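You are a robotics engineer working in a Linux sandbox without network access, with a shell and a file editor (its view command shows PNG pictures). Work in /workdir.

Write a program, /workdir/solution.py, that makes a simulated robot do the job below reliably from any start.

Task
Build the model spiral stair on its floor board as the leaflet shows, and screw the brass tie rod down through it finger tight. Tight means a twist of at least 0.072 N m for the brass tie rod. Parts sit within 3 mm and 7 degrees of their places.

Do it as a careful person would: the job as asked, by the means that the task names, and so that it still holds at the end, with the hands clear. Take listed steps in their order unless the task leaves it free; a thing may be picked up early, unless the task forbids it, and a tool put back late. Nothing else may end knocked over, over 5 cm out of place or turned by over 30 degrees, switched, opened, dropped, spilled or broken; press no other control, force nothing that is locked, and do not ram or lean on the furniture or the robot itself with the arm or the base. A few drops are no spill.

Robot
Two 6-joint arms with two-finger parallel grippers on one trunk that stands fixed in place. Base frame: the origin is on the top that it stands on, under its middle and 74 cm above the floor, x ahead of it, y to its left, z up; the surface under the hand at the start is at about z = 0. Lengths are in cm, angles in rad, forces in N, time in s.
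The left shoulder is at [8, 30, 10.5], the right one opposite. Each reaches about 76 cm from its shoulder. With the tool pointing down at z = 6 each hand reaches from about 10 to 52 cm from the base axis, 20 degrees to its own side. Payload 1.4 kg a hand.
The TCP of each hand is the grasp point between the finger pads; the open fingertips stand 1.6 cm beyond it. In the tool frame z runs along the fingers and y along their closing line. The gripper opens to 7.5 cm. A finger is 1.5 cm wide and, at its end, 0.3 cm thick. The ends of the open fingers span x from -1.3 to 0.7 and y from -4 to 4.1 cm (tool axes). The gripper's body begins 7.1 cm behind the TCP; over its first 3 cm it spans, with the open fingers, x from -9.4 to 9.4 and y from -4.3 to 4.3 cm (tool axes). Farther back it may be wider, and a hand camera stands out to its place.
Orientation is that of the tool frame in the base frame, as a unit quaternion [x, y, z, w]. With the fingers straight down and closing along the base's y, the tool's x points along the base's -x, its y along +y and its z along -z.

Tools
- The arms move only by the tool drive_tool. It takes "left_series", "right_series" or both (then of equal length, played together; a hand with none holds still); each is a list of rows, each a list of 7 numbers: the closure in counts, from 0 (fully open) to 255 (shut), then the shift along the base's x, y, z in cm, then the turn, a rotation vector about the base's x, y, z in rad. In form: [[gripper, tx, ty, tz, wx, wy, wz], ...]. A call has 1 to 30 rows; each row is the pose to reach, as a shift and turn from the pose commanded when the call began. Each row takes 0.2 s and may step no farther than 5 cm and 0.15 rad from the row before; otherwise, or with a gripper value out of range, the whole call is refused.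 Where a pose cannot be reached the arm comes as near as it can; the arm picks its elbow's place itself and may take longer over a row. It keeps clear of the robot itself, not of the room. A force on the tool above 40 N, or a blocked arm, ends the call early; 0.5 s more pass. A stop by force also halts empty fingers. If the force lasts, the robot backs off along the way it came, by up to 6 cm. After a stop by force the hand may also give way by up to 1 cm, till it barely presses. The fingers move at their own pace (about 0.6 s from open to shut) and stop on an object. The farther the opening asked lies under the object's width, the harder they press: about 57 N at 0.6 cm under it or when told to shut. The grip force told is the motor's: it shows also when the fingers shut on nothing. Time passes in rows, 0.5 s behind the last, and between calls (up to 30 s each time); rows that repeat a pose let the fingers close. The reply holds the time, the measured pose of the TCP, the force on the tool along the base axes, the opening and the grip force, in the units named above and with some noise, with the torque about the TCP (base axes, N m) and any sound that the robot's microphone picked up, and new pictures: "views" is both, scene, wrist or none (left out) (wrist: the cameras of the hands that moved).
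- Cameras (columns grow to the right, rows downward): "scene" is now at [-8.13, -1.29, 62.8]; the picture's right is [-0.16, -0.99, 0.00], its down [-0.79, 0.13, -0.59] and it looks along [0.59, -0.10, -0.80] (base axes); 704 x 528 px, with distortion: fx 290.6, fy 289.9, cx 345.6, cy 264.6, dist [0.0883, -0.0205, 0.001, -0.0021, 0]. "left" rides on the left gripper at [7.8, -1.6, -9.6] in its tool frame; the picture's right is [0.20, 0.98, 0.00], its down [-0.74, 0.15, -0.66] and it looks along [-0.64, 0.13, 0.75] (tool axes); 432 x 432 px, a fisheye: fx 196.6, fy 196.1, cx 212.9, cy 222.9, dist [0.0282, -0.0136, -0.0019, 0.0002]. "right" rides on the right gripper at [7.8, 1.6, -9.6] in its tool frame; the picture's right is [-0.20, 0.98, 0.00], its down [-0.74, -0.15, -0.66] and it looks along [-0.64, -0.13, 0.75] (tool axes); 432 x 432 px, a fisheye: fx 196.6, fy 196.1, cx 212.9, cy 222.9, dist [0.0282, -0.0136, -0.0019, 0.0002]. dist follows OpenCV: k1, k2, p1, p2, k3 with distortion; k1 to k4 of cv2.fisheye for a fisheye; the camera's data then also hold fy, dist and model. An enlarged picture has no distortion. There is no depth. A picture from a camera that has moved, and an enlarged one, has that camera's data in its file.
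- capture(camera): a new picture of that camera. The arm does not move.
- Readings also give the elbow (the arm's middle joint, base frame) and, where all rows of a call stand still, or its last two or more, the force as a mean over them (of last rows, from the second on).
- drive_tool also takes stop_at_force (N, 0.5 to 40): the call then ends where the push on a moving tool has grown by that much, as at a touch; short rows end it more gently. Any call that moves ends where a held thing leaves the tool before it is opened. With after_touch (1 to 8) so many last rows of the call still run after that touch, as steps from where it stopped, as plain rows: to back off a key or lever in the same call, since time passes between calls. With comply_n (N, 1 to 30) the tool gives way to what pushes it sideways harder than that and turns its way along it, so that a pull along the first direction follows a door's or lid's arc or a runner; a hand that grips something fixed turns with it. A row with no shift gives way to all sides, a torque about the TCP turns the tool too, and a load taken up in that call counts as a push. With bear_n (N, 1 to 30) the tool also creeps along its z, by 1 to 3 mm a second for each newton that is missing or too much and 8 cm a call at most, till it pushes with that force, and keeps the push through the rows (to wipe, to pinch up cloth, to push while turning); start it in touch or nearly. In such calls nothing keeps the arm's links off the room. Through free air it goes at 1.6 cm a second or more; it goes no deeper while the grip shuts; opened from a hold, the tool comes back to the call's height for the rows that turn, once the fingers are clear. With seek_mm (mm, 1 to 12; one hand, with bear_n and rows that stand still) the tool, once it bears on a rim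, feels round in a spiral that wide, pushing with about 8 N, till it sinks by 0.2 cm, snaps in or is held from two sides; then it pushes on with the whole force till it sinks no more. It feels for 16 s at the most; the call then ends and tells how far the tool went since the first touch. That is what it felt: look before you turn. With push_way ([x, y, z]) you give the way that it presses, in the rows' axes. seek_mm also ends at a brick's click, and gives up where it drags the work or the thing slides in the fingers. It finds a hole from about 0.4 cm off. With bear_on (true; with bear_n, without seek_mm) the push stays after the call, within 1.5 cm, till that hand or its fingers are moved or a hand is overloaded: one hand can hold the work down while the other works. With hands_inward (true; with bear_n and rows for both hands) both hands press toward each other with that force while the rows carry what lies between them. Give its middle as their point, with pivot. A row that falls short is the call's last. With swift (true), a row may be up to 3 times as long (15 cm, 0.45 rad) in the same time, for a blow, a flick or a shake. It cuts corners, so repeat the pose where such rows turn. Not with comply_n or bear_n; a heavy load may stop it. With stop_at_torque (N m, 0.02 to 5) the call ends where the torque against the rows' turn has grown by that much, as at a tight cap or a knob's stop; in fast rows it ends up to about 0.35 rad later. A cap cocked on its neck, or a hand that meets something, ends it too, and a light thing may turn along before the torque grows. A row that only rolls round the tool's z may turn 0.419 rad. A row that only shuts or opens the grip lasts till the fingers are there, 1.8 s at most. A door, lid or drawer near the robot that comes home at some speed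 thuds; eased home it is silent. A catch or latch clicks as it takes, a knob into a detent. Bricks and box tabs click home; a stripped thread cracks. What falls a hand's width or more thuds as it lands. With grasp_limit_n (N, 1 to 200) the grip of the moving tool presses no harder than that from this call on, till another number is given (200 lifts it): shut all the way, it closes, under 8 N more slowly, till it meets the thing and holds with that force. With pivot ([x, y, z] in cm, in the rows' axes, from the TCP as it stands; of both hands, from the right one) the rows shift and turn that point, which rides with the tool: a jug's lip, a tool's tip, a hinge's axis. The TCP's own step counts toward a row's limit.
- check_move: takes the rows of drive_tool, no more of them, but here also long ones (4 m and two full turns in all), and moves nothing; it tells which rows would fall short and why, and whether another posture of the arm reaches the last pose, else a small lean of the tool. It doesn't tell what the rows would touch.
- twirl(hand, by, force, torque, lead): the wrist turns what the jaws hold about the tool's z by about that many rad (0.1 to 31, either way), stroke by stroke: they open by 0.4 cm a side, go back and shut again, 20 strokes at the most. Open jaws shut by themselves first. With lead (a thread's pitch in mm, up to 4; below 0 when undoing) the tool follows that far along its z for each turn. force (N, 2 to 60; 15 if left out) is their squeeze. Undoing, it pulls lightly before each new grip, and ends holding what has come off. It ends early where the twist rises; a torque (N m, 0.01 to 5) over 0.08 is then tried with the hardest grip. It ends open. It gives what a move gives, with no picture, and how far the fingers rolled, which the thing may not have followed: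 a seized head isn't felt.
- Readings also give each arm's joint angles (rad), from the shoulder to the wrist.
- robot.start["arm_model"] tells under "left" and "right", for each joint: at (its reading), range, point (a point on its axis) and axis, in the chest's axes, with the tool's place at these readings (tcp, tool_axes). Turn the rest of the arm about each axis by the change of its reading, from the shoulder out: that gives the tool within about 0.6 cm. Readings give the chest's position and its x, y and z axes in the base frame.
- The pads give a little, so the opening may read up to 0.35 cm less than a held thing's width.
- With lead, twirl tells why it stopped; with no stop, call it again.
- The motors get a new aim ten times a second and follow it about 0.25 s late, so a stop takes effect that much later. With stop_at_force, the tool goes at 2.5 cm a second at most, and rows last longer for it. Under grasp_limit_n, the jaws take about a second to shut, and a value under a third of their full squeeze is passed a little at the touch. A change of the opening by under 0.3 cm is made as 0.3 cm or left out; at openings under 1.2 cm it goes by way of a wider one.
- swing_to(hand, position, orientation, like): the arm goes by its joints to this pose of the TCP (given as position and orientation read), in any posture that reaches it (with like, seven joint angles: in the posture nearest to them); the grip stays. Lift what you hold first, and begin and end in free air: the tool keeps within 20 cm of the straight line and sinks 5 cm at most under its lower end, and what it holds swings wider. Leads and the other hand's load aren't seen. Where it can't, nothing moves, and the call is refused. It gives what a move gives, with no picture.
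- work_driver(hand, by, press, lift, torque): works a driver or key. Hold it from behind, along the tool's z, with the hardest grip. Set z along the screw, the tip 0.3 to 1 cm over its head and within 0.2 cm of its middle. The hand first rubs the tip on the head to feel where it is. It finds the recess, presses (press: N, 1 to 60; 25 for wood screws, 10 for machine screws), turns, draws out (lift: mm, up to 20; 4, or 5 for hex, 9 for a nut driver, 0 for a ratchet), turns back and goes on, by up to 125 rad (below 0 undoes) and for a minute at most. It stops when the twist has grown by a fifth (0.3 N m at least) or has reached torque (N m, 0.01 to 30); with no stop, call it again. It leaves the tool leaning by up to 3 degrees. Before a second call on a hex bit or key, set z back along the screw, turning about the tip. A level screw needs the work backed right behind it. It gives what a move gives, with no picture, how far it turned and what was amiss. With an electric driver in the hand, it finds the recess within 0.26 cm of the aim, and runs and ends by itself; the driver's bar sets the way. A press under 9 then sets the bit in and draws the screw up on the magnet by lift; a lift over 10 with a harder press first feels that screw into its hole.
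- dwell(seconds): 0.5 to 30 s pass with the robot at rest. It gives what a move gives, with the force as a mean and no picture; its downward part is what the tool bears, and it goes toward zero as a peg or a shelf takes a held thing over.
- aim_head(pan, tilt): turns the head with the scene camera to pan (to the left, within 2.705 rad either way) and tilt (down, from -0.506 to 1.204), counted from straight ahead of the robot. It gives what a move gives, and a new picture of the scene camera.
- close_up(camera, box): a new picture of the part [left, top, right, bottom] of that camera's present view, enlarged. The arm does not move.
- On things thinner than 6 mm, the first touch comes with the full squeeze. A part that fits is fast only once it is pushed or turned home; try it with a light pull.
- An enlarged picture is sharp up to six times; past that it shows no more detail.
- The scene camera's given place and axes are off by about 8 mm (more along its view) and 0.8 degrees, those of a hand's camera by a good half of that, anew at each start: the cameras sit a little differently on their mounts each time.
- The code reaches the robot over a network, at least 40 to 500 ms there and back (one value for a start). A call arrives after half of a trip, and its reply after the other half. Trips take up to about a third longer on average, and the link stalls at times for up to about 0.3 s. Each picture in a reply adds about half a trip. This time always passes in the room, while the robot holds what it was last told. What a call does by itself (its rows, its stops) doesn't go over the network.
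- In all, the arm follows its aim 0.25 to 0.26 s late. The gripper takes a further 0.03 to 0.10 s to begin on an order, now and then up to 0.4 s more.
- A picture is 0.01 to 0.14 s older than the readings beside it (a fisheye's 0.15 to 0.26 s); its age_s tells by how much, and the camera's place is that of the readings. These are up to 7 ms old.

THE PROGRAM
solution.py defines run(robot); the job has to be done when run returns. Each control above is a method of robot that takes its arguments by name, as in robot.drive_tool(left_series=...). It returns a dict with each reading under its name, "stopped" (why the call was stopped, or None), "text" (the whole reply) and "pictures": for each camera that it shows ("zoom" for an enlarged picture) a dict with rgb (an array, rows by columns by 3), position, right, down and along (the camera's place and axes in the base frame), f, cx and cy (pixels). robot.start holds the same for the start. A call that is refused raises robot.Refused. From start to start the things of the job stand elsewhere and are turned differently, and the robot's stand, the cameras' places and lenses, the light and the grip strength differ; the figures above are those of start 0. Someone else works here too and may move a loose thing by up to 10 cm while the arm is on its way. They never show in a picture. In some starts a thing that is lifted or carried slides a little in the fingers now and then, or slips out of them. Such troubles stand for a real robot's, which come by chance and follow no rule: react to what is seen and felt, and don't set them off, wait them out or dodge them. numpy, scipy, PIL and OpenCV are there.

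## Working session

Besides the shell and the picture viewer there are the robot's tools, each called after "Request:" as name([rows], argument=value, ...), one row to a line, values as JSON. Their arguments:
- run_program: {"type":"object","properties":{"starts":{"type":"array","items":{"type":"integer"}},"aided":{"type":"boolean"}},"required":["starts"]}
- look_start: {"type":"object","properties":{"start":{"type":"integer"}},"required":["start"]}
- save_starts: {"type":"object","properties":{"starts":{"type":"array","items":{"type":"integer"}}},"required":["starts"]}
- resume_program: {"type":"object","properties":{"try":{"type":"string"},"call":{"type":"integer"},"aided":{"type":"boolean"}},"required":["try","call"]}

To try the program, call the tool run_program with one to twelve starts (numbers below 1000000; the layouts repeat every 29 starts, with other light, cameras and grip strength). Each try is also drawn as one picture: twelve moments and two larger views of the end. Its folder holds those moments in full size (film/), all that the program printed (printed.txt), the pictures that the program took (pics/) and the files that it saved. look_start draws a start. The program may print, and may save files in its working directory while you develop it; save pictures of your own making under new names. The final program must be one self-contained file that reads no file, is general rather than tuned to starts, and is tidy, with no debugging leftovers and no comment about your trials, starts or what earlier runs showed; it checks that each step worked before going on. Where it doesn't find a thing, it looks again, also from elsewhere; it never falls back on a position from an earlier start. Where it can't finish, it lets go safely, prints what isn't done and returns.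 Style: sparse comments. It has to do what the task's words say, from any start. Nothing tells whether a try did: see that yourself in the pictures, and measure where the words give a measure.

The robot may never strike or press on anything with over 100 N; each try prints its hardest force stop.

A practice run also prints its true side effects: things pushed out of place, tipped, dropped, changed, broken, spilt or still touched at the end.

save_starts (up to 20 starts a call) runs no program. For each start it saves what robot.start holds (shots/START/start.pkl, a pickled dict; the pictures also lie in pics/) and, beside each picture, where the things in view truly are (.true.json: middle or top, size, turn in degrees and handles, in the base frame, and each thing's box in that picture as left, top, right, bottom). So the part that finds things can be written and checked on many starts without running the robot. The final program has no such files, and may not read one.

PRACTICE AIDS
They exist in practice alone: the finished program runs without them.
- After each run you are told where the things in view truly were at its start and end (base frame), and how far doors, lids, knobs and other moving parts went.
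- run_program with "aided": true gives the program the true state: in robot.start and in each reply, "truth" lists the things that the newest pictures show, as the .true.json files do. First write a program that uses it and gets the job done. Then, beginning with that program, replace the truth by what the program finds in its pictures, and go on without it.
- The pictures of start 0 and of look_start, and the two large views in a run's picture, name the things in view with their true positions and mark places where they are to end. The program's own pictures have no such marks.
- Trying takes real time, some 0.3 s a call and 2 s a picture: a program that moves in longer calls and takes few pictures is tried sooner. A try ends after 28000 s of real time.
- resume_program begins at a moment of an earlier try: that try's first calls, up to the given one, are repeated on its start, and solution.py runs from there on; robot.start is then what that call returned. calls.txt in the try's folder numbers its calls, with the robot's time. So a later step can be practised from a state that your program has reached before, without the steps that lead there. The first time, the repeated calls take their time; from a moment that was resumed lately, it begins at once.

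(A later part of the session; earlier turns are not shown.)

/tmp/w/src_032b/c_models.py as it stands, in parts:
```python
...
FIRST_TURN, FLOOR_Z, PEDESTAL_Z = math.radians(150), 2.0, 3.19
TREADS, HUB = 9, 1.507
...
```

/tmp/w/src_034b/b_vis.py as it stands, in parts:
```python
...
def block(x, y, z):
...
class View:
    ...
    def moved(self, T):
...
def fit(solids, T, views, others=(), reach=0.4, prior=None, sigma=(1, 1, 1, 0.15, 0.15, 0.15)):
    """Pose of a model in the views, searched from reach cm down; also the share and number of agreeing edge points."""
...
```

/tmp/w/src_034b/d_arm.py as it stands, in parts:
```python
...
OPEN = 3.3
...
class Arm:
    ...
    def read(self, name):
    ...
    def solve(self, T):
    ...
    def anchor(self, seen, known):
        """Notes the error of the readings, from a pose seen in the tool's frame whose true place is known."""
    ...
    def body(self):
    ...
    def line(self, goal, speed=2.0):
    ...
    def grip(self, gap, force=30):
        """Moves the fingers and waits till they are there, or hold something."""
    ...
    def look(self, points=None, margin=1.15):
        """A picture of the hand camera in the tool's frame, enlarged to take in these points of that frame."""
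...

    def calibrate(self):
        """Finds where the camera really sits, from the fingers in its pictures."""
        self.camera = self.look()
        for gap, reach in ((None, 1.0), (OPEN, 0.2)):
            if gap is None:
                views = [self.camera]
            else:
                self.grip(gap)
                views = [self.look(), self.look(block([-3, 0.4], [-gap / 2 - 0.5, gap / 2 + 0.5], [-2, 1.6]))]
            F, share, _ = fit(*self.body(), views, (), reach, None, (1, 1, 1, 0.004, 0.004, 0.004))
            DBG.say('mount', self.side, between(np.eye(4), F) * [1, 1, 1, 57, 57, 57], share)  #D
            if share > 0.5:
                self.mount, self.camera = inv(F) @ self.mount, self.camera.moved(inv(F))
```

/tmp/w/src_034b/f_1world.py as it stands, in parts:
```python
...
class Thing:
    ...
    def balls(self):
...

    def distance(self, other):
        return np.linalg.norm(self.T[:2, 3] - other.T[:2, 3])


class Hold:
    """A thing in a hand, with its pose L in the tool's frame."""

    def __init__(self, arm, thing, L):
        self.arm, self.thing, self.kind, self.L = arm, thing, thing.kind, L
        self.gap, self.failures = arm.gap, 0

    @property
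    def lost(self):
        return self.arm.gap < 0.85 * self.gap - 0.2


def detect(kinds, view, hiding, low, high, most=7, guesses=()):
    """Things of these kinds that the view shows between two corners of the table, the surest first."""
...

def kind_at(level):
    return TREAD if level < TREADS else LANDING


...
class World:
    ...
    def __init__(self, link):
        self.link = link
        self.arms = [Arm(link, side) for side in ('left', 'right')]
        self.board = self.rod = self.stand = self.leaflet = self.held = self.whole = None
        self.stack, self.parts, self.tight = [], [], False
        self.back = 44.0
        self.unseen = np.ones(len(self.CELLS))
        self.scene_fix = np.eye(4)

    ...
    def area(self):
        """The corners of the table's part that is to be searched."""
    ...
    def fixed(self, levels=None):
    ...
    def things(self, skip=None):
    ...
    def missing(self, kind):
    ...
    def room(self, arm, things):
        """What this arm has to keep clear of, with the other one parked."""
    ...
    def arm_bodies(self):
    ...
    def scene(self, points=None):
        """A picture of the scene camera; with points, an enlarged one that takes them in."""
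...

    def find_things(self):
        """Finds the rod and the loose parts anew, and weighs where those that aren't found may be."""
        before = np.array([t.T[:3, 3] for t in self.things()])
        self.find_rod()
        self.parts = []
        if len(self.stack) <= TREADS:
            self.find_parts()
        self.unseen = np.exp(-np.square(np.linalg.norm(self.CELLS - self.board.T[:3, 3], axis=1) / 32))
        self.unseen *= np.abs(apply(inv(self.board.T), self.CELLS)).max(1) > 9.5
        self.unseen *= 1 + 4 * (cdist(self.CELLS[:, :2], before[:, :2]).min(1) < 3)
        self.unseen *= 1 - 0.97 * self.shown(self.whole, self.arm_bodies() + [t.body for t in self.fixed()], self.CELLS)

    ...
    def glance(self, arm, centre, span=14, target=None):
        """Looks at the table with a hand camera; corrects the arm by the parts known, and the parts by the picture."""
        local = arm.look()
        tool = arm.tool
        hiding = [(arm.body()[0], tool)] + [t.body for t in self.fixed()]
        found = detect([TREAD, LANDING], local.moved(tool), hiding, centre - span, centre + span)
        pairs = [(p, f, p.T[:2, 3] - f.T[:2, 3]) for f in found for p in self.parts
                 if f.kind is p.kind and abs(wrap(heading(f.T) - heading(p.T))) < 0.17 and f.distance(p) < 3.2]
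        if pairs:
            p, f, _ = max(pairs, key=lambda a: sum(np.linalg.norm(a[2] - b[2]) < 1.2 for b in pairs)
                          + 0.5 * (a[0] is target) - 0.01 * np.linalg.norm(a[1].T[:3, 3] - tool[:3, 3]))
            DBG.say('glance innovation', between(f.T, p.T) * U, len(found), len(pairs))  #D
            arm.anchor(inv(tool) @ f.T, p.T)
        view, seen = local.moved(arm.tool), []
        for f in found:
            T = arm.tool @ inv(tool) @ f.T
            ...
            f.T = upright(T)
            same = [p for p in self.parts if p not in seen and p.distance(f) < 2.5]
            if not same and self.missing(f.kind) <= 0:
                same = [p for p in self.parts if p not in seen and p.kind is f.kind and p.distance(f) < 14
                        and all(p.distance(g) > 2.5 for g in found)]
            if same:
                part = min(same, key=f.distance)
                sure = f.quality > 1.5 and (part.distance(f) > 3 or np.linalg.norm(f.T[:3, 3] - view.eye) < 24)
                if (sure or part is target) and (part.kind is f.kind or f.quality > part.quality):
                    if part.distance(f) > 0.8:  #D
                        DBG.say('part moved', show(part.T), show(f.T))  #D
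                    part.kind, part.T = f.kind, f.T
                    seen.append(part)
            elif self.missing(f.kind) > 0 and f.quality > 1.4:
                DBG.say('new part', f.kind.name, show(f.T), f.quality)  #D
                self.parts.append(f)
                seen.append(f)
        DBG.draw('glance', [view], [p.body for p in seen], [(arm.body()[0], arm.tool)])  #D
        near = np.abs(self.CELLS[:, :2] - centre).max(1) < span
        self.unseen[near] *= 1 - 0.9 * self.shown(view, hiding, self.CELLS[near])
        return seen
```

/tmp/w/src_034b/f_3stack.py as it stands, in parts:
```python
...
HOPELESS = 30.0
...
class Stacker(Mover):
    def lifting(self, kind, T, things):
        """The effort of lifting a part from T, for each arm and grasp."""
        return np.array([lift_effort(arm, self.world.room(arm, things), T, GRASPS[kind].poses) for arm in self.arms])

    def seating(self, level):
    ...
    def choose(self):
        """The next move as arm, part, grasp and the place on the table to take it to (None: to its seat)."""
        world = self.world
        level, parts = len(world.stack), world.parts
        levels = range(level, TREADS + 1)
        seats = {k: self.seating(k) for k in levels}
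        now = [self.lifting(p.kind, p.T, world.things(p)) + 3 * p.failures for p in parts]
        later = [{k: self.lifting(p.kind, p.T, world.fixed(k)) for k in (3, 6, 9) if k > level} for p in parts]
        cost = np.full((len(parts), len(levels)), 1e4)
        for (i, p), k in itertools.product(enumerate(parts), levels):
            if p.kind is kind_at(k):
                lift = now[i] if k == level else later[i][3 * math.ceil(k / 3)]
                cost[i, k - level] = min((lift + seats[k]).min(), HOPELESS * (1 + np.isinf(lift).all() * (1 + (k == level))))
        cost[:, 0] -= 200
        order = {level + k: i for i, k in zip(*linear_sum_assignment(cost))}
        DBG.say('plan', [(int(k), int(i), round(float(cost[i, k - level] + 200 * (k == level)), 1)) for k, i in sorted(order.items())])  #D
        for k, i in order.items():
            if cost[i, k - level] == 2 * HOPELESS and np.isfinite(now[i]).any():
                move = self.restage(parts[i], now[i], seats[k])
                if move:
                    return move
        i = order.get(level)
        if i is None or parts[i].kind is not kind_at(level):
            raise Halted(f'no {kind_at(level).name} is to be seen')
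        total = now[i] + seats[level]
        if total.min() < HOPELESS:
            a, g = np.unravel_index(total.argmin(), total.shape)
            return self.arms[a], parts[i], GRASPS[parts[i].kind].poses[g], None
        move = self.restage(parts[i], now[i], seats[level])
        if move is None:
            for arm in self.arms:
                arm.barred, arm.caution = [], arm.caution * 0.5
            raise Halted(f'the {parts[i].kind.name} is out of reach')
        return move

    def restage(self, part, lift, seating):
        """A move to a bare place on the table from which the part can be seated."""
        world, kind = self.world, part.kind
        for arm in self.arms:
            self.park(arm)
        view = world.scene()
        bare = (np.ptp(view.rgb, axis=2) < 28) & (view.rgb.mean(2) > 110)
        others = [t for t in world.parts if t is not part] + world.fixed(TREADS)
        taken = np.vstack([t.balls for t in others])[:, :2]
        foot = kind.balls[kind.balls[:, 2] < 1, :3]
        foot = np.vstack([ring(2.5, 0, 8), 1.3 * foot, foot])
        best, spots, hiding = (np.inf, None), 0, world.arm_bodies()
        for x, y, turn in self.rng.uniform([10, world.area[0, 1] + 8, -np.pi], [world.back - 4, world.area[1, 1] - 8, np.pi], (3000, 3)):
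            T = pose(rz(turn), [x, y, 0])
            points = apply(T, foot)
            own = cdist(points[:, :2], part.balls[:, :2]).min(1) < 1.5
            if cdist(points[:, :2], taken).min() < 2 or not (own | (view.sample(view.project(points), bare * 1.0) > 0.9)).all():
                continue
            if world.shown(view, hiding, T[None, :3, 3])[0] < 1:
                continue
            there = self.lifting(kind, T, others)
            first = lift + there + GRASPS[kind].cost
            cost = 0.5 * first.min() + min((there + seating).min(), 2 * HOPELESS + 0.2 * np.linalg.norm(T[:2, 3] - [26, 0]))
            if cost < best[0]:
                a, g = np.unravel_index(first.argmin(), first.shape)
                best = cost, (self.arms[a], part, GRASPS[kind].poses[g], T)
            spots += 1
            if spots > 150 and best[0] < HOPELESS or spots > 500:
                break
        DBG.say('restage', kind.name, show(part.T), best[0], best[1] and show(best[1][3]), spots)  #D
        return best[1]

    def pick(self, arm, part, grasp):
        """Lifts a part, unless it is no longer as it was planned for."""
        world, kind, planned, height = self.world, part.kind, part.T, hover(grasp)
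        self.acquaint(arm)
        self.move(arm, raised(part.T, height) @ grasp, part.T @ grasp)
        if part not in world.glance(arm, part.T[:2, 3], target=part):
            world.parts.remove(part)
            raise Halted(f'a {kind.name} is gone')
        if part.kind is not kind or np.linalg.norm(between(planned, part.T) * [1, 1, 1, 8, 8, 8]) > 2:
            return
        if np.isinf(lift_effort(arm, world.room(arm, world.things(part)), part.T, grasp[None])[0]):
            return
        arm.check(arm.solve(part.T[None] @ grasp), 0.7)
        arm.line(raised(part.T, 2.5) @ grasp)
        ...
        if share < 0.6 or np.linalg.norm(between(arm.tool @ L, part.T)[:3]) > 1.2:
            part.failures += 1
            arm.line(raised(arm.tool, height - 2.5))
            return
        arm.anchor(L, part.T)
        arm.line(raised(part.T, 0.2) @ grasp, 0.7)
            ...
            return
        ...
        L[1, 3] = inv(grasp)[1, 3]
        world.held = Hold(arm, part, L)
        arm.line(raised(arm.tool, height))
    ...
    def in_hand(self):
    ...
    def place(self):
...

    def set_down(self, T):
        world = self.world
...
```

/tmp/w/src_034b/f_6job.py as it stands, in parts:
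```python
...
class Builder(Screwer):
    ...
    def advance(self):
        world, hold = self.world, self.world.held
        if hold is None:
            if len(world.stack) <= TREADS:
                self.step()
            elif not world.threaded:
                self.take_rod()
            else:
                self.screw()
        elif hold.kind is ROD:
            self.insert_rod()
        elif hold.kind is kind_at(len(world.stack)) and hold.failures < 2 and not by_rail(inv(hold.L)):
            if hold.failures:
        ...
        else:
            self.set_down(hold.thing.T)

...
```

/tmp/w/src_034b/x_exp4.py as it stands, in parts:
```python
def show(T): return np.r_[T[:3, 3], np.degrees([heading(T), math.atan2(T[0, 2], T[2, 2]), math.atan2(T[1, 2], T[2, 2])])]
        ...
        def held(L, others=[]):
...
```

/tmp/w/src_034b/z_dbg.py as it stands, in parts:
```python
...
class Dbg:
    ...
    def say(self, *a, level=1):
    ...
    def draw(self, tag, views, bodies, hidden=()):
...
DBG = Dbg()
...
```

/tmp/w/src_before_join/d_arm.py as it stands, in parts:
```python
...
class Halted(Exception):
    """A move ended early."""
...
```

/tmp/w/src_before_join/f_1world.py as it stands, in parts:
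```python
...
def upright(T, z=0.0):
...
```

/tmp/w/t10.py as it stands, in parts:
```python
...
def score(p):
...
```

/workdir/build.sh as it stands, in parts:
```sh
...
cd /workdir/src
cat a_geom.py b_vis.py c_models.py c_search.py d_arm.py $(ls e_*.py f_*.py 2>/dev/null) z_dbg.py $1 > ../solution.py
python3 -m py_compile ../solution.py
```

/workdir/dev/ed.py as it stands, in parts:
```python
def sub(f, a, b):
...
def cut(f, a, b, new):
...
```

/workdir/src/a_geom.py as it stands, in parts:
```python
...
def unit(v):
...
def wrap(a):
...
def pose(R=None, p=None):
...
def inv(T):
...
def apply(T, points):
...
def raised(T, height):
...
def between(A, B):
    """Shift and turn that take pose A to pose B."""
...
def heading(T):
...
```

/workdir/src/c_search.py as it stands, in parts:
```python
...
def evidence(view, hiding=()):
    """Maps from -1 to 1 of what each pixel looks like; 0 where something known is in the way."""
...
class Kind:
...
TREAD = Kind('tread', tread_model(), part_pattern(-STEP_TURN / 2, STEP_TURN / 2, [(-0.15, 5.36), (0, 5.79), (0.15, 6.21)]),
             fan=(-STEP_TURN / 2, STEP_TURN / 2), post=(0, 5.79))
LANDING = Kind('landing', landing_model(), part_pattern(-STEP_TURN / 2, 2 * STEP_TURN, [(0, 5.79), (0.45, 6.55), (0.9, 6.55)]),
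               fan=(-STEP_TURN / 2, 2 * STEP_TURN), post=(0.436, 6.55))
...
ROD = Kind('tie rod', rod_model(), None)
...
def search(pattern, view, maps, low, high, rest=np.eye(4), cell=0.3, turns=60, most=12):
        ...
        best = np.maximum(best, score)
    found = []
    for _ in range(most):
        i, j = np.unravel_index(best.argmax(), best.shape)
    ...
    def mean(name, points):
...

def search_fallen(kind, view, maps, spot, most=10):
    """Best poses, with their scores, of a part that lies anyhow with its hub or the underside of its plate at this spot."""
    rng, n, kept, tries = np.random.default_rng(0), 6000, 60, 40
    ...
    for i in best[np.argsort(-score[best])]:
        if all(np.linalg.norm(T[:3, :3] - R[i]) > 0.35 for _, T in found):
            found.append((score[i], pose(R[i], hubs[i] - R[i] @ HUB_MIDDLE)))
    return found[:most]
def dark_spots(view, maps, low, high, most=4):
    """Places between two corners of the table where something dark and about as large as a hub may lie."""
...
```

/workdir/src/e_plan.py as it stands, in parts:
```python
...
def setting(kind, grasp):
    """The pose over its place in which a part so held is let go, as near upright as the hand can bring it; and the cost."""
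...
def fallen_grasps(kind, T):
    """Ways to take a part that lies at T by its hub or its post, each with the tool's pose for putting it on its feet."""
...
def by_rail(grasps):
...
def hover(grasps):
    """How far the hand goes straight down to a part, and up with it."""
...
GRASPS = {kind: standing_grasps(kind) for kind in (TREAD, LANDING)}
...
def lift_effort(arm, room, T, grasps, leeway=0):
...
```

```bash
cd /workdir && cat src/f_4rod.py src/f_5screw.py
```

```text
# ---------------------------------------------------------------- the tie rod

YAWS = np.radians(np.arange(-180, 180, 10))
KNOB_BOX = block([-1.2, 1.2], [-1.2, 1.2], [ROD_SHAFT - 1.2, ROD_SHAFT + 2.4])
MOUTH_BOX = block([-1, 1], [-1, 1], [TOP, TOP + 1.5])


def knob_grasp(yaw, tilt):
    """The tool's pose in the rod's frame with the knob between the finger pads; steep fingers take it by their edge."""
    R = tool_axes(yaw, tilt)
    return pose(R, (ROD_SHAFT + 0.8) * UP - R @ [np.interp(tilt, [0.8, 0.9], [0, -0.25]), 0, 0.8])


class Threader(Stacker):
    def round_column(self, arm):
        """The room, but for the rod and the column that it goes into."""
        world = self.world
        room = world.room(arm, world.things(world.rod))
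        room.balls = room.balls[np.linalg.norm(room.balls[:, :2] - world.board.T[:2, 3], axis=1) > 1.5]
        return room

    def threading(self, arm, grasps, leeway):
        """The effort of lowering the rod through the column with the best of these grasps, and its first and last yaw."""
        world, room = self.world, self.round_column(arm)
        axis = world.board.T[:3, 3]
        cost = np.array([effort(arm, room, [pose(None, axis + h * UP)], grasps, 0, leeway) for h in np.linspace(TOP + 0.6, ROD_REST + 0.3, 9)])
        sightline = axis - world.whole.eye
        in_the_way = np.clip(0.9 - np.abs(wrap(YAWS - math.atan2(sightline[1], sightline[0]))), 0, 1)
        plans = []
        for i, j in itertools.product(np.flatnonzero(np.isfinite(cost[0])), np.flatnonzero(np.isfinite(cost[-1]))):
            way = cost[np.arange(9), np.round(np.interp(np.arange(9), [1, 6], [i, j])).astype(int)]
            plans.append((way.max() + way.mean() + 15 * in_the_way[i] + 3 * in_the_way[j] + 0.1 * abs(i - j), tuple(YAWS[[i, j]])))
        return min(plans, default=(np.inf, None))

    def plan_rod(self, leeway=0.0):
        """The arm and the grasp with which to take the rod."""
        world, plans = self.world, []
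        foot = pose(None, world.rod.T[:3, 3])
        for arm, tilt in itertools.product(self.arms, (0.6, 0.65, 0.7, 0.75, 0.8, 0.9, 1.0, 1.1, 1.2)):
            grasps = np.array([knob_grasp(yaw, tilt) for yaw in YAWS])
            room = world.room(arm, world.things(world.rod))
            take = np.maximum(effort(arm, room, [raised(foot, h) for h in (0, 3, 7)], grasps),
                              effort(arm, room, [foot], grasps @ pose(None, -5 * UP)))
            plans.append((take.min() + self.threading(arm, grasps, leeway)[0] + 10 * abs(tilt - 0.9), arm, grasps[take.argmin()]))
        cost, arm, grasp = min(plans, key=lambda p: p[0])
        DBG.say('rod plan', cost, arm.side, 'tilt', math.acos(-grasp[2, 2]), 'yaw', np.degrees(math.atan2(grasp[1, 2], grasp[0, 2])))  #D
        if np.isinf(cost) and leeway > 0.5:
            raise Halted('the tie rod is out of reach')
        return self.plan_rod(leeway + 0.4) if np.isinf(cost) else (arm, grasp)

    def rod_views(self, arm, L):
        return [arm.look(), arm.look(apply(L, KNOB_BOX))]

    def take_rod(self):
        """Draws the rod out of its stand, unless that has been moved."""
        world = self.world
        arm, grasp = self.plan_rod()
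        self.acquaint(arm)
        self.move(arm, pose(None, world.rod.T[:3, 3]) @ grasp @ pose(None, -5 * UP))
        view, tool = arm.look(), arm.tool
        rack = self.seek(arm, view, [arm.body()], RACK, world.stand.T)
        moved = np.linalg.norm(between(tool @ rack, world.stand.T)[:2]) > 2.5
        world.put_rack(tool @ rack if moved else pose(rz(heading(tool @ rack)), world.stand.T[:3, 3]))
        DBG.say('rack', between(tool @ rack, world.stand.T) * U)  #D
        DBG.draw('rack', [view], [(RACK.solids, rack)], [arm.body()])  #D
        arm.anchor(rack, world.stand.T)
        if moved:
            return
        L = inv(arm.tool) @ world.rod.T
        others = [arm.body(), (STAND.solids, rack)]
        views = self.rod_views(arm, L)
        L, share, _ = fit_rod(L, views, others, 0.6)
        DBG.say('rod', between(arm.tool @ L, world.rod.T) * U, share)  #D
        DBG.draw('rod', views, [(ROD.solids, L)], others)  #D
        if share < 0.4:
            raise Halted('the tie rod is not to be seen in its stand')
        rod = arm.tool @ L
        rod[:3, :3] = onto(UP, rod[:3, 2])
        arm.line(rod @ grasp, 1.2)
        arm.settle(rod @ grasp, near=(0.07, 0.07, 0.08), angle=0.02)
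        L = inv(arm.tool) @ rod
        arm.grip(0, 20)
        DBG.say('gripped rod', arm.gap, arm.read('gripper_force'))  #D
        if not 1.1 < arm.gap < 1.9:
            raise Halted('the grasp missed the knob')
        world.held, world.rod = Hold(arm, world.rod, L), None
        arm.line(raised(arm.tool, 7), 0.8)

    def rod_in_hand(self):
        """The held rod's pose in the tool's frame, with its heading that of the hand."""
        hold = self.world.held
        arm = hold.arm
        views = self.rod_views(arm, hold.L) + [arm.look(apply(hold.L, block([-1, 1], [-1, 1], [-1, 1.5])))]
        L, share, _ = fit_rod(hold.L, views, [arm.body()], 0.6)
        DBG.say('rod held', between(hold.L, L) * U, share, arm.gap)  #D
        DBG.draw('rodheld', views, [(ROD.solids, L)], [arm.body()])  #D
        DBG.keep('rodheld', views, L=L, gap=arm.gap)  #D
        if share < 0.55 or hold.lost:
            raise Halted('the tie rod is not in the fingers as it should be')
        hold.L = L @ pose(rz(math.atan2(L[2, 1], L[2, 0])))
        return hold.L

    def mouth(self, B, views, others, reach=0.15):
        """The top of the loose column, with the board's axes, near the board's pose B."""
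        stair, n = self.world.stair_model(), len(LANDING.solids)
        rest = stair[:-n] + stair[2 - n:], B
        top = fit(LANDING.solids[:2], B @ self.world.stack[-1], views, others + [rest], reach, sigma=[reach / 3] * 3 + [1e-4] * 3)[0]
        return pose(B[:3, :3], apply(top, RISE * UP))

    def sight_rod(self, arm, L, reach=0.5, correct=True):
        """The held rod and the column's mouth, both in the tool's frame."""
        world = self.world
        stair, B = world.stair_model(), inv(arm.tool) @ world.board.T
        views = self.rod_views(arm, L)
        B = fit(stair, B, views[:1], [arm.body(), (ROD.solids, L)], reach)[0]
        views.append(arm.look(apply(B, MOUTH_BOX), 1.0))
        L, held, _ = fit_rod(L, views, [arm.body(), (stair, B)], 0.3)
        others = [arm.body(), (ROD.solids, L)]
        B, share, _ = fit(stair, B, views, others, 0.25)
        M = self.mouth(B, views, others)
        DBG.say('sight rod', show(inv(M) @ L), 'mouth', (inv(B) @ M)[:3, 3], 'knob', apply(L, [0, 0, ROD_SHAFT + 0.55]), held, share, 'innov', between(arm.tool @ M, raised(world.board.T, TOP)) * U, 'F', arm.read('contact_force'))  #D
        DBG.draw('sightrod', views, [(ROD.solids, L), (stair, B)], [arm.body()])  #D
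        DBG.keep('sightrod', views, L=L, B=B, M=M, gap=arm.gap)  #D
        if min(held, share) < 0.5 or world.held.lost:
            raise Halted('the tie rod or the column is not to be seen')
        if correct:
            arm.anchor(B, world.board.T)
        return L, M

    def second_sight(self, arm, L, M, top):
        """The held rod, turned about its knob to where both cameras agree that the tip is; None if they don't."""
        rod, seen = inv(M) @ L, self.world.watch(top)
        if seen is None:
            return None
        view, top = seen
        B, hiding = top @ inv(self.world.stack[-1]), self.world.arm_bodies()[:-1]
        N = self.mouth(B, [view], hiding + [(ROD.solids, raised(B, TOP) @ rod)])
        tip, eye = rod[:3, 3], apply(inv(N), view.eye)
        others, fits = hiding + [(self.world.stair_model(), B)], []
        for aside in np.outer([0, -0.3, 0.3, -0.6, 0.6], unit(np.cross(UP, eye))):
            fits.append(fit_rod(N @ pose(None, aside) @ rod, [view], others, 0.5, sigma=(1, 1, 1, 0.02, 0.02, 0.02)))
            if fits[-1][1] > 0.85:
                break
        far, share, _ = max(fits, key=lambda f: f[2])
        other = (inv(N) @ far)[:3, 3]
        ray, across = unit(other - eye), unit(np.cross(UP, apply(inv(M), arm.camera.eye)))
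        hidden = np.isfinite(cast(hiding, view.eye, unit(N[:3, 3] - view.eye)[None])[0][0])
        DBG.say('   second sight', other, share, hidden, len(fits))  #D
        DBG.draw('far', [view], [(ROD.solids, far)], hiding)  #D
        DBG.keep('far', [view], T=far, N=N, guess=N @ rod)  #D
        if share < 0.6 or hidden or np.linalg.norm(np.cross(ray, other - tip)) > 1.0:
            return None
        hand = np.outer(across, across) / 0.05 ** 2 + np.diag(1 / np.square([0.5, 0.5, 0.12]))
        scene = (np.eye(3) - np.outer(ray, ray)) / 0.04 ** 2
        tip = np.linalg.solve(hand + scene, hand @ tip + scene @ other)
        return M @ pose(onto(rod[:3, 2], apply(rod, ROD_SHAFT * UP) - tip) @ rod[:3, :3], tip)

    def enter(self, yaw, top):
        """Pecks at the column's mouth till the tip is in it."""
        hold = self.world.held
        arm = hold.arm
        for attempt in range(8):
            aside = self.rng.normal(size=3) * [1, 1, 0] * 0.04 * max(attempt - 1, 0)
            for _ in range(7):
                near, M = self.sight_rod(arm, hold.L)
                both = self.second_sight(arm, near, M, top)
                hold.L = L = near if both is None else both
                mouth, drift = (arm.tool @ M)[:3, 3] + aside, arm.dip(L)[1][:3]
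                tip = (arm.tool @ L)[:3, 3] - mouth
                miss = np.linalg.norm(tip + tip[2] * drift)
                DBG.say('   tip', tip, 'miss', miss)  #D
                if miss < 0.1 and tip[2] < 0.7:
                    break
                if tip[2] < 0.15:
                    arm.lower(L, tip[2] - 0.5)
                goal = pose(rz(yaw), mouth - (0.4 if miss < 0.4 else 0.9) * drift)
                arm.settle(goal, L, (0.05, 0.05, 0.13), (0.03, 0.03, 0.2), 4)
            else:
                continue
            for _ in range(3):
                left = (arm.tool @ L)[2, 3] - mouth[2] + 0.6
                if left > 0.15:
                    arm.lower(L, min(left, 0.5))
            now, M = self.sight_rod(arm, L, correct=False)
            depth = -(inv(M) @ now)[2, 3]
            if depth > 0.3:
                return
            arm.lower(L, -0.5 - max(depth, 0))
        raise Halted('the tie rod will not go into the column')

    def thread(self, yaws, rest):
        """Lowers the rod through the loose column, steering so that its top stays where it stood."""
        world, top, steer, stalls = self.world, rest, np.zeros(6), 0
        hold, arm = world.held, world.held.arm
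        mouth, to_mouth = raised(pose(None, world.board.T[:3, 3]), TOP), pose(None, RISE * UP)
        aim = (arm.tool @ hold.L)[2, 3]
        for _ in range(25):
            L, along = hold.L, pose(None, (TOP - aim) * UP)
            goal = nudge(mouth, steer) @ pose(rz(np.interp(aim, [ROD_REST + 4.2, TOP - 0.6], yaws[::-1])))
            arm.line(goal @ inv(L @ along), 0.6)
            arm.settle(goal, L @ along, (0.13, 0.13, 0.5), (0.02, 0.02, 0.2), 3)
            views = self.rod_views(arm, L)
            now, share, _ = fit_rod(L, views, [arm.body(), (world.stair_model(), inv(arm.tool) @ world.board.T)], 0.3)
            slip = apply(inv(L) @ now, ROD_SHAFT * UP) - ROD_SHAFT * UP
            if share > 0.5 and abs(slip[2]) > 0.15:
                hold.L = L @ pose(None, slip[2] * UP)
            height = (arm.tool @ hold.L)[2, 3]
            seen, lean = world.watch(top, 0.8), np.zeros(6)
            if seen:
                top = seen[1]
                lean = between(rest @ to_mouth, top @ to_mouth) * [1, 1, 0, 1, 1, 0]
            DBG.say('thread', aim, height, 'lean', lean * U, 'steer', steer * U, 'slip', slip, share, 'F', arm.read('contact_force'))  #D
            steer -= lean * ([0.7] * 3 + [0.5 * (height < TOP - 3)] * 3)
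            stalls += height > aim + 0.8
            if stalls > 3 or hold.lost:
                break
            if np.linalg.norm(lean[:2]) < 0.35:
                if height < ROD_REST + 0.55:
                    return
                aim = max(ROD_REST + 0.2, min(aim, height) - (1.5 if height > TOP - 2 else 2.5))
        raise Halted('the tie rod sticks in the column')

    def bed(self):
        """Sets the rod's tip down on the thread, since even a short drop can throw the loose column over."""
        arm, L = self.world.held.arm, self.world.held.L
        for depth in (0.3, 0.3, 0.5, 0.7):
            before = (arm.tool @ L)[2, 3]
            arm.lower(L, depth)
            height = (arm.tool @ L)[2, 3]
            DBG.say('bed', before, height, arm.read('contact_force'))  #D
            if height < ROD_REST - 0.3 or before - height < 0.1 * depth and (depth > 0.3 or height < ROD_REST + 0.1):
                break
        arm.send([arm.joints])

    def insert_rod(self):
        world = self.world
        arm, L = world.held.arm, self.rod_in_hand()
        grasps = np.array([pose(rz(yaw)) @ inv(L) for yaw in YAWS])
        yaws = next(filter(None, (self.threading(arm, grasps, leeway)[1] for leeway in (0, 0.3, 0.6, 1, 1.3))), None)
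        DBG.say('threading', yaws and np.degrees(yaws))  #D
        if yaws is None:
            raise Halted('the column is out of reach')
        top = world.board.T @ world.stack[-1]
        earlier = world.watch(top, 0.8)
        over = [pose(rz(yaws[0]) @ about(1, -lean), world.board.T[:3, 3] + (TOP + 2.1) * UP) @ inv(L) for lean in (0, 0.07, 0.14)]
        self.move(arm, max(over, key=lambda T: min(arm.chain.spare(arm.solve(T)), 0.08)))
        world.held.L = self.sight_rod(arm, self.rod_in_hand(), 1.5)[0]
        seen = world.watch(top, 0.8) or earlier
        if seen is None:
            raise Halted('the column is not where it was')
        save_state(self, 'over')  #D
        self.enter(yaws[0], seen[1])
        try:
            self.thread(yaws, seen[1])
            self.bed()
        finally:
            arm.grip(2.1, 20)
            arm.grip(OPEN)
            world.held, world.rod = None, Thing(ROD, pose(None, world.board.T[:3, 3] + ROD_REST * UP))
        DBG.say('RELEASED', world.watch(seen[1], 0.8) and DBG.true('brass tie rod'), DBG.true('stair landing'))  #D
        self.draw_back(arm)
# ---------------------------------------------------------------- screwing the rod down

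PITCH, TIGHT = 0.07, 0.13


def turning_grasp(yaw, tilt):
    """As knob_grasp, but with the fingertips above the knob's underside, clear of the column."""
    R = tool_axes(yaw, tilt)
    return pose(R, polar(-0.2, yaw, ROD_SHAFT + 0.37) - R @ [0.4, 0, 1.6])


class Crank:
    """One hand's way round the knob."""

    def __init__(self, arm, world, tilt):
        self.arm, self.world, self.tilt = arm, world, tilt

    @property
    def yaw(self):
        return heading(self.arm.tool @ inv(turning_grasp(0, self.tilt)))

    def grasp(self, yaw):
        return self.world.rod.T @ turning_grasp(yaw, self.tilt)

    def swing(self, goal, press=0.0, stride=0.12, **options):
        yaws = np.linspace(self.yaw, goal, 2 + int(abs(goal - self.yaw) / stride))[1:]
        qs = self.arm.solve(np.array([raised(self.grasp(yaw), -press) for yaw in yaws]))
        if not self.arm.chain.spare(qs).min() > -0.02:
            raise Halted('the knob is out of reach')
        self.arm.follow(qs, **options)

    def stroke(self, goal, press):
        """Turns the gripped knob; tells whether the twist ended that."""
        try:
            self.swing(goal, press, 0.09, stop_at_torque=TIGHT)
        except Halted as stop:
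            if 'torque' in str(stop):
                return True
            if 'left the tool' not in str(stop):
                raise
        return False


class Screwer(Threader):
    def plan_turn(self):
        """Arm, tilt and the widest run of yaws, clockwise, through which the hand can turn the knob."""
        plans = []
        stages = [pose(None, self.world.board.T[:3, 3] + (TOP - ROD_SHAFT + h) * UP) for h in (0, 1.0)]
        for arm, tilt in itertools.product(self.arms, (0.3, 0.4, 0.45, 0.5, 0.6, 0.7)):
            cost = effort(arm, self.round_column(arm), stages, np.array([turning_grasp(yaw, tilt) for yaw in YAWS]))
            for i, j in itertools.combinations(range(len(YAWS)), 2):
                if j - i > 2:
                    plans.append((cost[i:j + 1].max() + 6 * tilt - min(j - i, 10), arm, tilt, YAWS[[j, i]]))
        cost, *plan = min(plans, key=lambda p: p[0])
        DBG.say('turn plan', cost, plan[0].side, plan[1], np.degrees(plan[2]))  #D
        if np.isinf(cost):
            raise Halted('the knob is out of reach')
        return plan

    def sight_knob(self, arm, reach=0.5):
        """Corrects the arm by the knob; gives the gap between the knob and the column."""
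        world = self.world
        stair, rod = world.stair_model(), inv(world.board.T) @ world.rod.T
        views = [arm.look()]
        B = self.fit_stair(arm, views, [arm.body(), (ROD.solids, inv(arm.tool) @ world.rod.T)], reach)[0]
        views.append(arm.look(apply(B @ rod, KNOB_BOX), 1.3))
        B, share, _ = fit(stair, B, views, [arm.body(), (ROD.solids, B @ rod)], 0.25)
        B = self.mouth(B, views, [arm.body(), (ROD.solids, B @ rod)], 0.3) @ pose(None, -TOP * UP)
        local, others = [v.moved(inv(B)) for v in views], [(arm.body()[0], inv(B)), (stair, np.eye(4))]
        rod, own, _ = fit_rod(rod, local, others, reach * 0.6, sigma=(0.02, 0.02, 1, 1e-4, 1e-4, 1e-4))
        knob = apply(rod, ROD_SHAFT * UP)
        DBG.say('sight knob', knob - TOP * UP, 'in hand', apply(B @ rod, [0, 0, ROD_SHAFT + 0.55]), share, own, 'innov', between(arm.tool @ raised(B, 0) @ pose(None, TOP * UP), raised(world.board.T, TOP)) * U)  #D
        DBG.draw('knob', views, [(ROD.solids, B @ rod), (stair, B)], [arm.body()])  #D
        DBG.keep('knob', views, L=B @ rod, B=B, gap=arm.gap)  #D
        if share < 0.45 or own < 0.4:
            raise Halted('the knob is not to be seen')
        arm.anchor(B @ pose(None, knob * [1, 1, 0]), world.board.T)
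        return knob[2] - TOP

    def screw(self):
        """Turns the knob in strokes till it lies on the column and twice running stops the hand by its twist."""
        world = self.world
        arm, tilt, (first, last) = self.plan_turn()
        crank, middle = Crank(arm, world, tilt), (first + last) / 2

        def believe(gap):
            world.rod.T = pose(None, world.board.T[:3, 3] + (TOP - ROD_SHAFT + max(gap, 0)) * UP)
            return gap

        self.acquaint(arm)
        self.move(arm, crank.grasp(middle) @ pose(None, -4 * UP))
        believe(self.sight_knob(arm, 1.5))
        arm.line(crank.grasp(middle), 1.2)
        self.sight_knob(arm)
        for yaw in np.linspace(last, first, 4):
            crank.swing(yaw)
            start = gap = self.sight_knob(arm)
        believe(gap)
        save_state(self, 'crank')  #D
        stops, turned, look = 0, 0.0, False
        while turned < 16 * 2 * np.pi:
            if turned:
                crank.swing(first)
            if look or gap < 0.2 or self.rng.random() < 0.3:
                gap = believe(0.5 * gap + 0.5 * self.sight_knob(arm))
            arm.settle(crank.grasp(first), near=(0.15, 0.15, 0.11), angle=0.035, rounds=3)
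            arm.grip(0, 20 if gap > 0.2 else 40)
            press = min(0.1 + 0.01 * turned, 0.3) if gap > start - 0.12 and gap > 0.3 else 0
            stopped = 1.25 < arm.gap < 1.65 and crank.stroke(last, press)
            angle = first - crank.yaw
            DBG.say('STROKE', round(np.degrees(angle)), 'gap', gap, 'grip', arm.gap, arm.read('gripper_force'), 'stopped', stopped, 'M', arm.read('wrist_torque'), DBG.true('brass tie rod'), DBG.true('stair landing')[-1:], DBG.true('stair floor board'))  #D
            arm.grip(2.5, 20)
            stops = stops + 1 if stopped and (angle < 0.7 or not stops) else 0
            if stops >= 2 and gap < 0.17:
                world.tight = True
                self.draw_back(arm)
                return
            if stops > 4:
                raise Halted('the tie rod binds before it is down')
            gap = believe(gap - PITCH * angle / (2 * np.pi))
            turned, look = turned + max(angle, 1.0), angle < first - last - 0.2
        raise Halted('the tie rod does not come tight')
```

```bash
cd /workdir && cat > /tmp/w/ed2.py <<'EOF'
exec(open('/workdir/dev/ed.py').read())
f='f_1world.py'
sub(f, """    def distance(self, other):""", """    @property
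    def fallen(self):
        return self.T[2, 2] < 0.99 or self.T[2, 3] > 0.6

    def distance(self, other):""")
sub(f, """    \"\"\"A thing in a hand, with its pose L in the tool's frame.\"\"\"

    def __init__(self, arm, thing, L):
        self.arm, self.thing, self.kind, self.L = arm, thing, thing.kind, L
""", """    \"\"\"A thing in a hand, with its pose L in the tool's frame and, if it is to be set down, the spot for that.\"\"\"

    def __init__(self, arm, thing, L, spot=None):
        self.arm, self.thing, self.kind, self.L, self.spot = arm, thing, thing.kind, L, spot
""")
sub(f, """def kind_at(level):""", '''def recognise(kinds, view, hiding, place, guesses=()):
    """The part that lies anyhow near this place of an enlarged view, or None."""
    maps, best = evidence(view, hiding), (0, None)
    spots = dark_spots(view, maps, place[:2] - 3, place[:2] + 3, 2)
    guesses = list(guesses) + [pose(T[:3, :3], spot - T[:3, :3] @ HUB_MIDDLE) for T in guesses for spot in spots]
    for kind in kinds:
        for T in guesses + [T for spot in spots for T in search_fallen(kind, view, maps, spot)]:
            T = fit(kind.solids, T, [view], hiding, 0.7, sigma=(1, 1, 1, 0.3, 0.3, 0.3))[0]
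            T, share, agree = fit(kind.solids, T, [view], hiding, 0.25)
            if share > 0.7 and agree > 50 and share * agree > best[0]:
                best = share * agree, Thing(kind, T, share + 0.5)
    DBG.say('recognise', place, len(spots), best[0], best[1] and (best[1].kind.name, best[1].quality, best[1].T[:3, 2], best[1].T[:3, 3]))  #D
    DBG.draw('fallen', [view], [best[1].body] if best[1] else [], hiding)  #D
    return best[1]


def kind_at(level):''')
sub(f, "self.stack, self.parts, self.tight = [], [], False\n", "self.stack, self.parts, self.tight, self.upset = [], [], False, False\n")
cut(f, """        found = []
        xs, ys""", "    def find_things(self):", '''        found, tiles = [], []
        xs, ys = np.linspace(*self.area[:, 0], 3), np.linspace(*self.area[:, 1], 4)
        for (x0, x1), (y0, y1) in itertools.product(zip(xs, xs[1:]), zip(ys, ys[1:])):
            tiles.append((self.scene(block([x0 - 3, x1 + 3], [y0 - 3, y1 + 3], [0, 7])), (x0 - 1, y0 - 1), (x1 + 1, y1 + 1)))
            found += detect(kinds, tiles[-1][0], hiding, *tiles[-1][1:])
        for f in sorted(found, key=lambda f: -f.quality):
            if all(f.distance(p) > 2.2 for p in self.parts) and self.missing(f.kind) > 0:
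                self.parts.append(Thing(f.kind, upright(f.T), f.quality))
        for tile in tiles:
            self.find_fallen(*tile, self.arm_bodies(), self.scene)

    def find_fallen(self, view, low, high, hiding, enlarge):
        """Once something has gone wrong, looks closely at all that may be a part lying anyhow, while any is missing."""
        if not self.upset or max(self.missing(TREAD), self.missing(LANDING)) <= 0:
            return
        for spot in dark_spots(view, evidence(view, hiding + [t.body for t in self.things()]), low, high, 6):
            kinds = [kind for kind in (TREAD, LANDING) if self.missing(kind) > 0]
            if kinds:
                close = enlarge(spot + block([-6, 6], [-6, 6], [-1, 4]))
                part = recognise(kinds, close, hiding + [t.body for t in self.things()], spot)
                if part:
                    part.T = self.grounded(part, close.eye)
                    part.T = part.T if part.fallen else upright(part.T)
                    if all(part.distance(p) > 1.5 for p in self.parts):
                        self.parts.append(part)

    def grounded(self, part, eye):
        """A part's pose, slid along the line of sight to where it rests on the table or the board."""
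        points = apply(part.T, part.kind.skin)
        slides = np.outer(np.arange(-8, 8, 0.05), unit(points.mean(0) - eye))
        points = apply(inv(self.board.T), points + slides[:, None])
        sunk = (points[..., 2] < 0.08 + FLOOR_Z * (np.abs(points[..., :2]).max(-1) < 8.2)).any(1)
        return pose(None, slides[np.argmax(np.r_[sunk[:-1], True])]) @ part.T

    def sight_fallen(self, arm, part):
        """Corrects a fallen part's pose by a hand camera, and the arm by the ground; tells whether the part is seen."""
        view = arm.closer(part.balls[:, :3], 1.5)
        hiding = [(arm.body()[0], arm.tool)] + [t.body for t in self.things(part)]
        found = recognise([part.kind], view, hiding, apply(part.T, HUB_MIDDLE), [part.T])
        if found:
            rest = self.grounded(found, view.eye)
            DBG.say('sight fallen', between(part.T, found.T) * U, 'ground', between(found.T, rest)[:3])  #D
            part.T = rest if np.linalg.norm(between(found.T, rest)) < 1.5 else found.T
            part.T = part.T if part.fallen else upright(part.T)
            arm.anchor(inv(arm.tool) @ found.T, part.T)
        return found is not None

''')
sub(f, """                 if f.kind is p.kind and abs(wrap(heading(f.T) - heading(p.T))) < 0.17 and f.distance(p) < 3.2]""",
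 """                 if f.kind is p.kind and not p.fallen and np.abs(between(f.T, p.T)[3:]).max() < 0.17 and f.distance(p) < 3.2]""")
sub(f, """        near = np.abs(self.CELLS[:, :2] - centre).max(1) < span
""", """        if target is None:
            self.find_fallen(view, centre - span, centre + span, [(arm.body()[0], arm.tool)], arm.closer)
        near = np.abs(self.CELLS[:, :2] - centre).max(1) < span
""")
sub(f, "if (sure or part is target) and", "if (sure or part is target and not part.fallen) and")
sub('d_arm.py', """    def calibrate(self):""", """    def closer(self, points, margin=1.15):
        \"\"\"As look, but in the base frame.\"\"\"
        return self.look(apply(inv(self.tool), points), margin).moved(self.tool)

    def calibrate(self):""")
f='c_search.py'
sub(f, '"""Best poses, with their scores, of a part that lies anyhow', '"""Likely poses of a part that lies anyhow')
sub(f, """> 0.35 for _, T in found):
            found.append((score[i], pose(R[i], hubs[i] - R[i] @ HUB_MIDDLE)))""", """> 0.35 for T in found):
            found.append(pose(R[i], hubs[i] - R[i] @ HUB_MIDDLE))""")
sub(f, "def search_fallen(kind, view, maps, spot, most=10):", "def search_fallen(kind, view, maps, spot, most=8):")

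f='f_3stack.py'
sub(f, '''    def lifting(self, kind, T, things):
        """The effort of lifting a part from T, for each arm and grasp."""
        return np.array([lift_effort(arm, self.world.room(arm, things), T, GRASPS[kind].poses) for arm in self.arms])
''', '''    def lifting(self, grasps, T, things, leeway=0):
        """The effort of lifting a part from T, for each arm and grasp."""
        return np.array([lift_effort(arm, self.world.room(arm, things), T, grasps, leeway) for arm in self.arms])
''')
sub(f, """        level, parts = len(world.stack), world.parts
        levels = range(level, TREADS + 1)
        seats = {k: self.seating(k) for k in levels}
        now = [self.lifting(p.kind, p.T, world.things(p)) + 3 * p.failures for p in parts]
        later = [{k: self.lifting(p.kind, p.T, world.fixed(k)) for k in (3, 6, 9) if k > level} for p in parts]
""", """        level, parts = len(world.stack), [p for p in world.parts if not p.fallen]
        levels = range(level, TREADS + 1)
        seats = {k: self.seating(k) for k in levels}
        for part in world.parts:
            if part.fallen:
                grasps, urgent = fallen_grasps(part.kind, part.T), all(p.kind is not kind_at(level) for p in parts)
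                lift = self.lifting(grasps.poses, part.T, world.things(part), 0.5 + 0.5 * urgent)
                DBG.say('fallen', part.T[:3, 2], part.T[:3, 3], len(grasps.cost), np.isfinite(lift).sum(1), (lift + grasps.cost).min(initial=99))  #D
                move = self.restage(part, grasps, lift, seats[level if part.kind is TREAD else TREADS])
                if move:
                    return move
        now = [self.lifting(GRASPS[p.kind].poses, p.T, world.things(p)) + 3 * p.failures for p in parts]
        later = [{k: self.lifting(GRASPS[p.kind].poses, p.T, world.fixed(k)) for k in (3, 6, 9) if k > level} for p in parts]
""")
sub(f, """            if cost[i, k - level] == 2 * HOPELESS and np.isfinite(now[i]).any():
                move = self.restage(parts[i], now[i], seats[k])""", """            if cost[i, k - level] == 2 * HOPELESS:
                move = self.restage(parts[i], GRASPS[parts[i].kind], now[i], seats[k])""")
sub(f, "move = self.restage(parts[i], now[i], seats[level])", "move = self.restage(parts[i], GRASPS[parts[i].kind], now[i], seats[level])")
sub(f, """    def restage(self, part, lift, seating):
        \"\"\"A move to a bare place on the table from which the part can be seated.\"\"\"
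        world, kind = self.world, part.kind
""", """    def restage(self, part, grasps, lift, seating):
        \"\"\"A move to a bare place on the table from which the part can be seated, or None.\"\"\"
        world, kind = self.world, part.kind
        if np.isinf(lift).all():
            return None
""")
sub(f, """            there = self.lifting(kind, T, others)
            first = lift + there + GRASPS[kind].cost
""", """            there = self.lifting(GRASPS[kind].poses, T, others)
            first = lift + grasps.cost + (self.lifting(grasps.puts, T, others) if part.fallen else there)
""")
sub(f, "part, GRASPS[kind].poses[g], T)", "part, grasps.poses[g], T)")
sub(f, "    def pick(self, arm, part, grasp):", "    def pick(self, arm, part, grasp, spot):")
sub(f, """        if part not in world.glance(arm, part.T[:2, 3], target=part):
            world.parts.remove(part)
            raise Halted(f'a {kind.name} is gone')
        if part.kind is not kind or np.linalg.norm(between(planned, part.T) * [1, 1, 1, 8, 8, 8]) > 2:
            return
        if np.isinf(lift_effort(arm, world.room(arm, world.things(part)), part.T, grasp[None])[0]):
            return
""", """        if part not in world.glance(arm, part.T[:2, 3], target=part) and not (world.upset and world.sight_fallen(arm, part)):
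            world.parts.remove(part)
            raise Halted(f'a {kind.name} is gone')
        if part.kind is not kind or np.linalg.norm(between(planned, part.T) * [1, 1, 1, 8, 8, 8]) > 2 - part.fallen:
            return
        if np.isinf(lift_effort(arm, world.room(arm, world.things(part)), part.T, grasp[None], part.fallen)[0]):
            return
""")
sub(f, """            part.failures += 1
            arm.line(raised(arm.tool, height - 2.5))
""", """            part.failures += 1
            arm.barred.append(arm.solve(part.T @ grasp))
            arm.line(raised(arm.tool, height - 2.5))
""")
sub(f, "world.held = Hold(arm, part, L)", "world.held = Hold(arm, part, L, spot)")
cut(f, "    def set_down(self, T):", None, '''    def set_down(self):
        """Stands the held part on its spot or, if that keeps failing, puts it back as it was."""
        world, hold = self.world, self.world.held
        arm, part, height = hold.arm, hold.thing, hover(inv(hold.L))
        T = part.T
        if hold.spot is not None and hold.failures < 2:
            T = hold.spot @ setting(part.kind, inv(hold.L))[0] if part.fallen else hold.spot
        DBG.say('set down', T[:3, 2], T[:3, 3], hold.failures)  #D
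        self.move(arm, raised(T, height) @ inv(hold.L), T @ inv(hold.L))
        with contextlib.suppress(Halted):
            self.in_hand()
        arm.line(raised(T, 1.0) @ inv(hold.L))
        arm.line(raised(T, -0.2) @ inv(hold.L), 0.4)
        arm.grip(OPEN)
        world.held = None
        part.T = upright(T)
        world.parts.append(part)
        arm.line(raised(arm.tool, height))
        if part not in world.glance(arm, T[:2, 3], target=part):
            raise Halted(f'the {part.kind.name} does not stand where it was put')

    def step(self):
        arm, part, grasp, spot = self.choose()
        DBG.say('CHOSE', arm.side, part.kind.name, show(part.T), 'grasp yaw', np.degrees(math.atan2(-grasp[1, 0], -grasp[0, 0])), 'tilt', math.acos(-grasp[2, 2]), grasp[:3, 3], spot is not None and show(spot))  #D
        self.pick(arm, part, grasp, spot)
''')
f='f_6job.py'
sub(f, "elif hold.kind is kind_at(len(world.stack)) and hold.failures < 2 and not by_rail(inv(hold.L)):", "elif hold.spot is None and hold.kind is kind_at(len(world.stack)) and hold.failures < 2:")
sub(f, "self.set_down(hold.thing.T)", "self.set_down()")
sub(f, """        world = self.world
        if world.held:
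            world.held.failures += 1
            if world.held.lost:
                world.held = None
""", """        world, hold = self.world, self.world.held
        world.upset = True
        if hold:
            hold.failures += 1
            if hold.lost:
                world.held = None
                world.parts += [hold.thing] * (hold.kind is not ROD)
""")
EOF
python3 /tmp/w/ed2.py; cat src/x_exp16.py; grep -n "SETBACK\|STATE" runs/034_start16/log.txt | sed -n 1,40p; sed -n 385,392p runs/034_start16/calls.txt | cut -c1-150; sed -n 470,478p runs/034_start16/calls.txt | cut -c1-150
```

```text
def run(robot):
    def action(b):
        b.wake(); b.survey()
        w = b.world
        near = sorted(w.parts, key=lambda p: min(np.linalg.norm(p.T[:2, 3] - a.chain.base[:2]) for a in b.arms))
        for part in near[:2] + [p for p in w.parts if p.kind is LANDING]:
            for attempt in range(8):
                try:
                    lift = np.where(by_rail(GRASPS[part.kind].poses), b.lifting(part.kind, part.T, w.things(part)), np.inf)
                    DBG.say('RAILS', np.sort(lift[np.isfinite(lift)]))
                    arm, _, grasp, spot = b.restage(part, lift, b.seating(3 if part.kind is TREAD else 9))
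                    DBG.say('CHOSE', arm.side, part.kind.name, show(part.T), 'grasp yaw', np.degrees(math.atan2(-grasp[1, 0], -grasp[0, 0])), 'tilt', math.asin(-grasp[2, 0]), show(spot))
                    b.pick(arm, part, grasp)
                    if w.held:
                        b.set_down(spot)
                        DBG.say('PUT', show(part.T), show(spot))
                        break
                except Barred:
                    DBG.say('BARRED', DBG.where())
    guarded(robot, action)
102:[74 80s] STATE 0074
136:[104 116s] STATE 0104
160:[120 140s] SETBACK stopped in row 6 (left hand): the held thing left the tool; the commanded pose is now the measured one send:812 < follow:848 < line:870 < pick:1717 < step:1891 < advance:2289 < proceed:2318 < work:2338
161:[120 140s] STATE 0120
242:[173 197s] STATE 0173
279:[206 239s] STATE 0206
321:[242 283s] STATE 0242
353:[274 323s] STATE 0274
359:[275 323s] STATE 0275
365:[276 323s] STATE 0276
371:[277 323s] STATE 0277
377:[278 323s] STATE 0278
383:[279 323s] STATE 0279
406:[305 376s] STATE 0305
426:[319 397s] SETBACK stopped in row 6 (left hand): the held thing left the tool; the commanded pose is now the measured one send:812 < follow:848 < line:870 < pick:1717 < step:1891 < advance:2289 < proceed:2318 < work:2338
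427:[319 397s] STATE 0319
495:[376 463s] STATE 0376
514:[389 480s] SETBACK stopped in row 9 (left hand): the held thing left the tool; the commanded pose is now the measured one send:812 < follow:848 < line:870 < pick:1717 < step:1891 < advance:2289 < proceed:2318 < work:2338
515:[389 480s] STATE 0389
673:[475 602s] STATE 0475
675:[475 602s] SETBACK no tread is to be seen choose:1634 < step:1889 < advance:2289 < proceed:2318 < work:2338
676:[475 602s] STATE 0475
753:[523 667s] SETBACK no tread is to be seen choose:1634 < step:1889 < advance:2289 < proceed:2318 < work:2338
754:[523 667s] STATE 0523
810:[568 728s] SETBACK no tread is to be seen choose:1634 < step:1889 < advance:2289 < proceed:2318 < work:2338
811:[568 728s] STATE 0568
385 474.8 s drive_tool
386 476.2 s drive_tool
387 477.2 s drive_tool
388 479.5 s drive_tool
389 480.3 s swing_to
390 481.4 s drive_tool
391 483.6 s drive_tool
392 483.7 s check_move
470 597.1 s capture
471 597.3 s close_up
472 599.1 s drive_tool
473 599.2 s capture
474 599.4 s close_up
475 601.9 s drive_tool
476 604.3 s drive_tool
477 604.4 s check_move
478 609.3 s drive_tool
```

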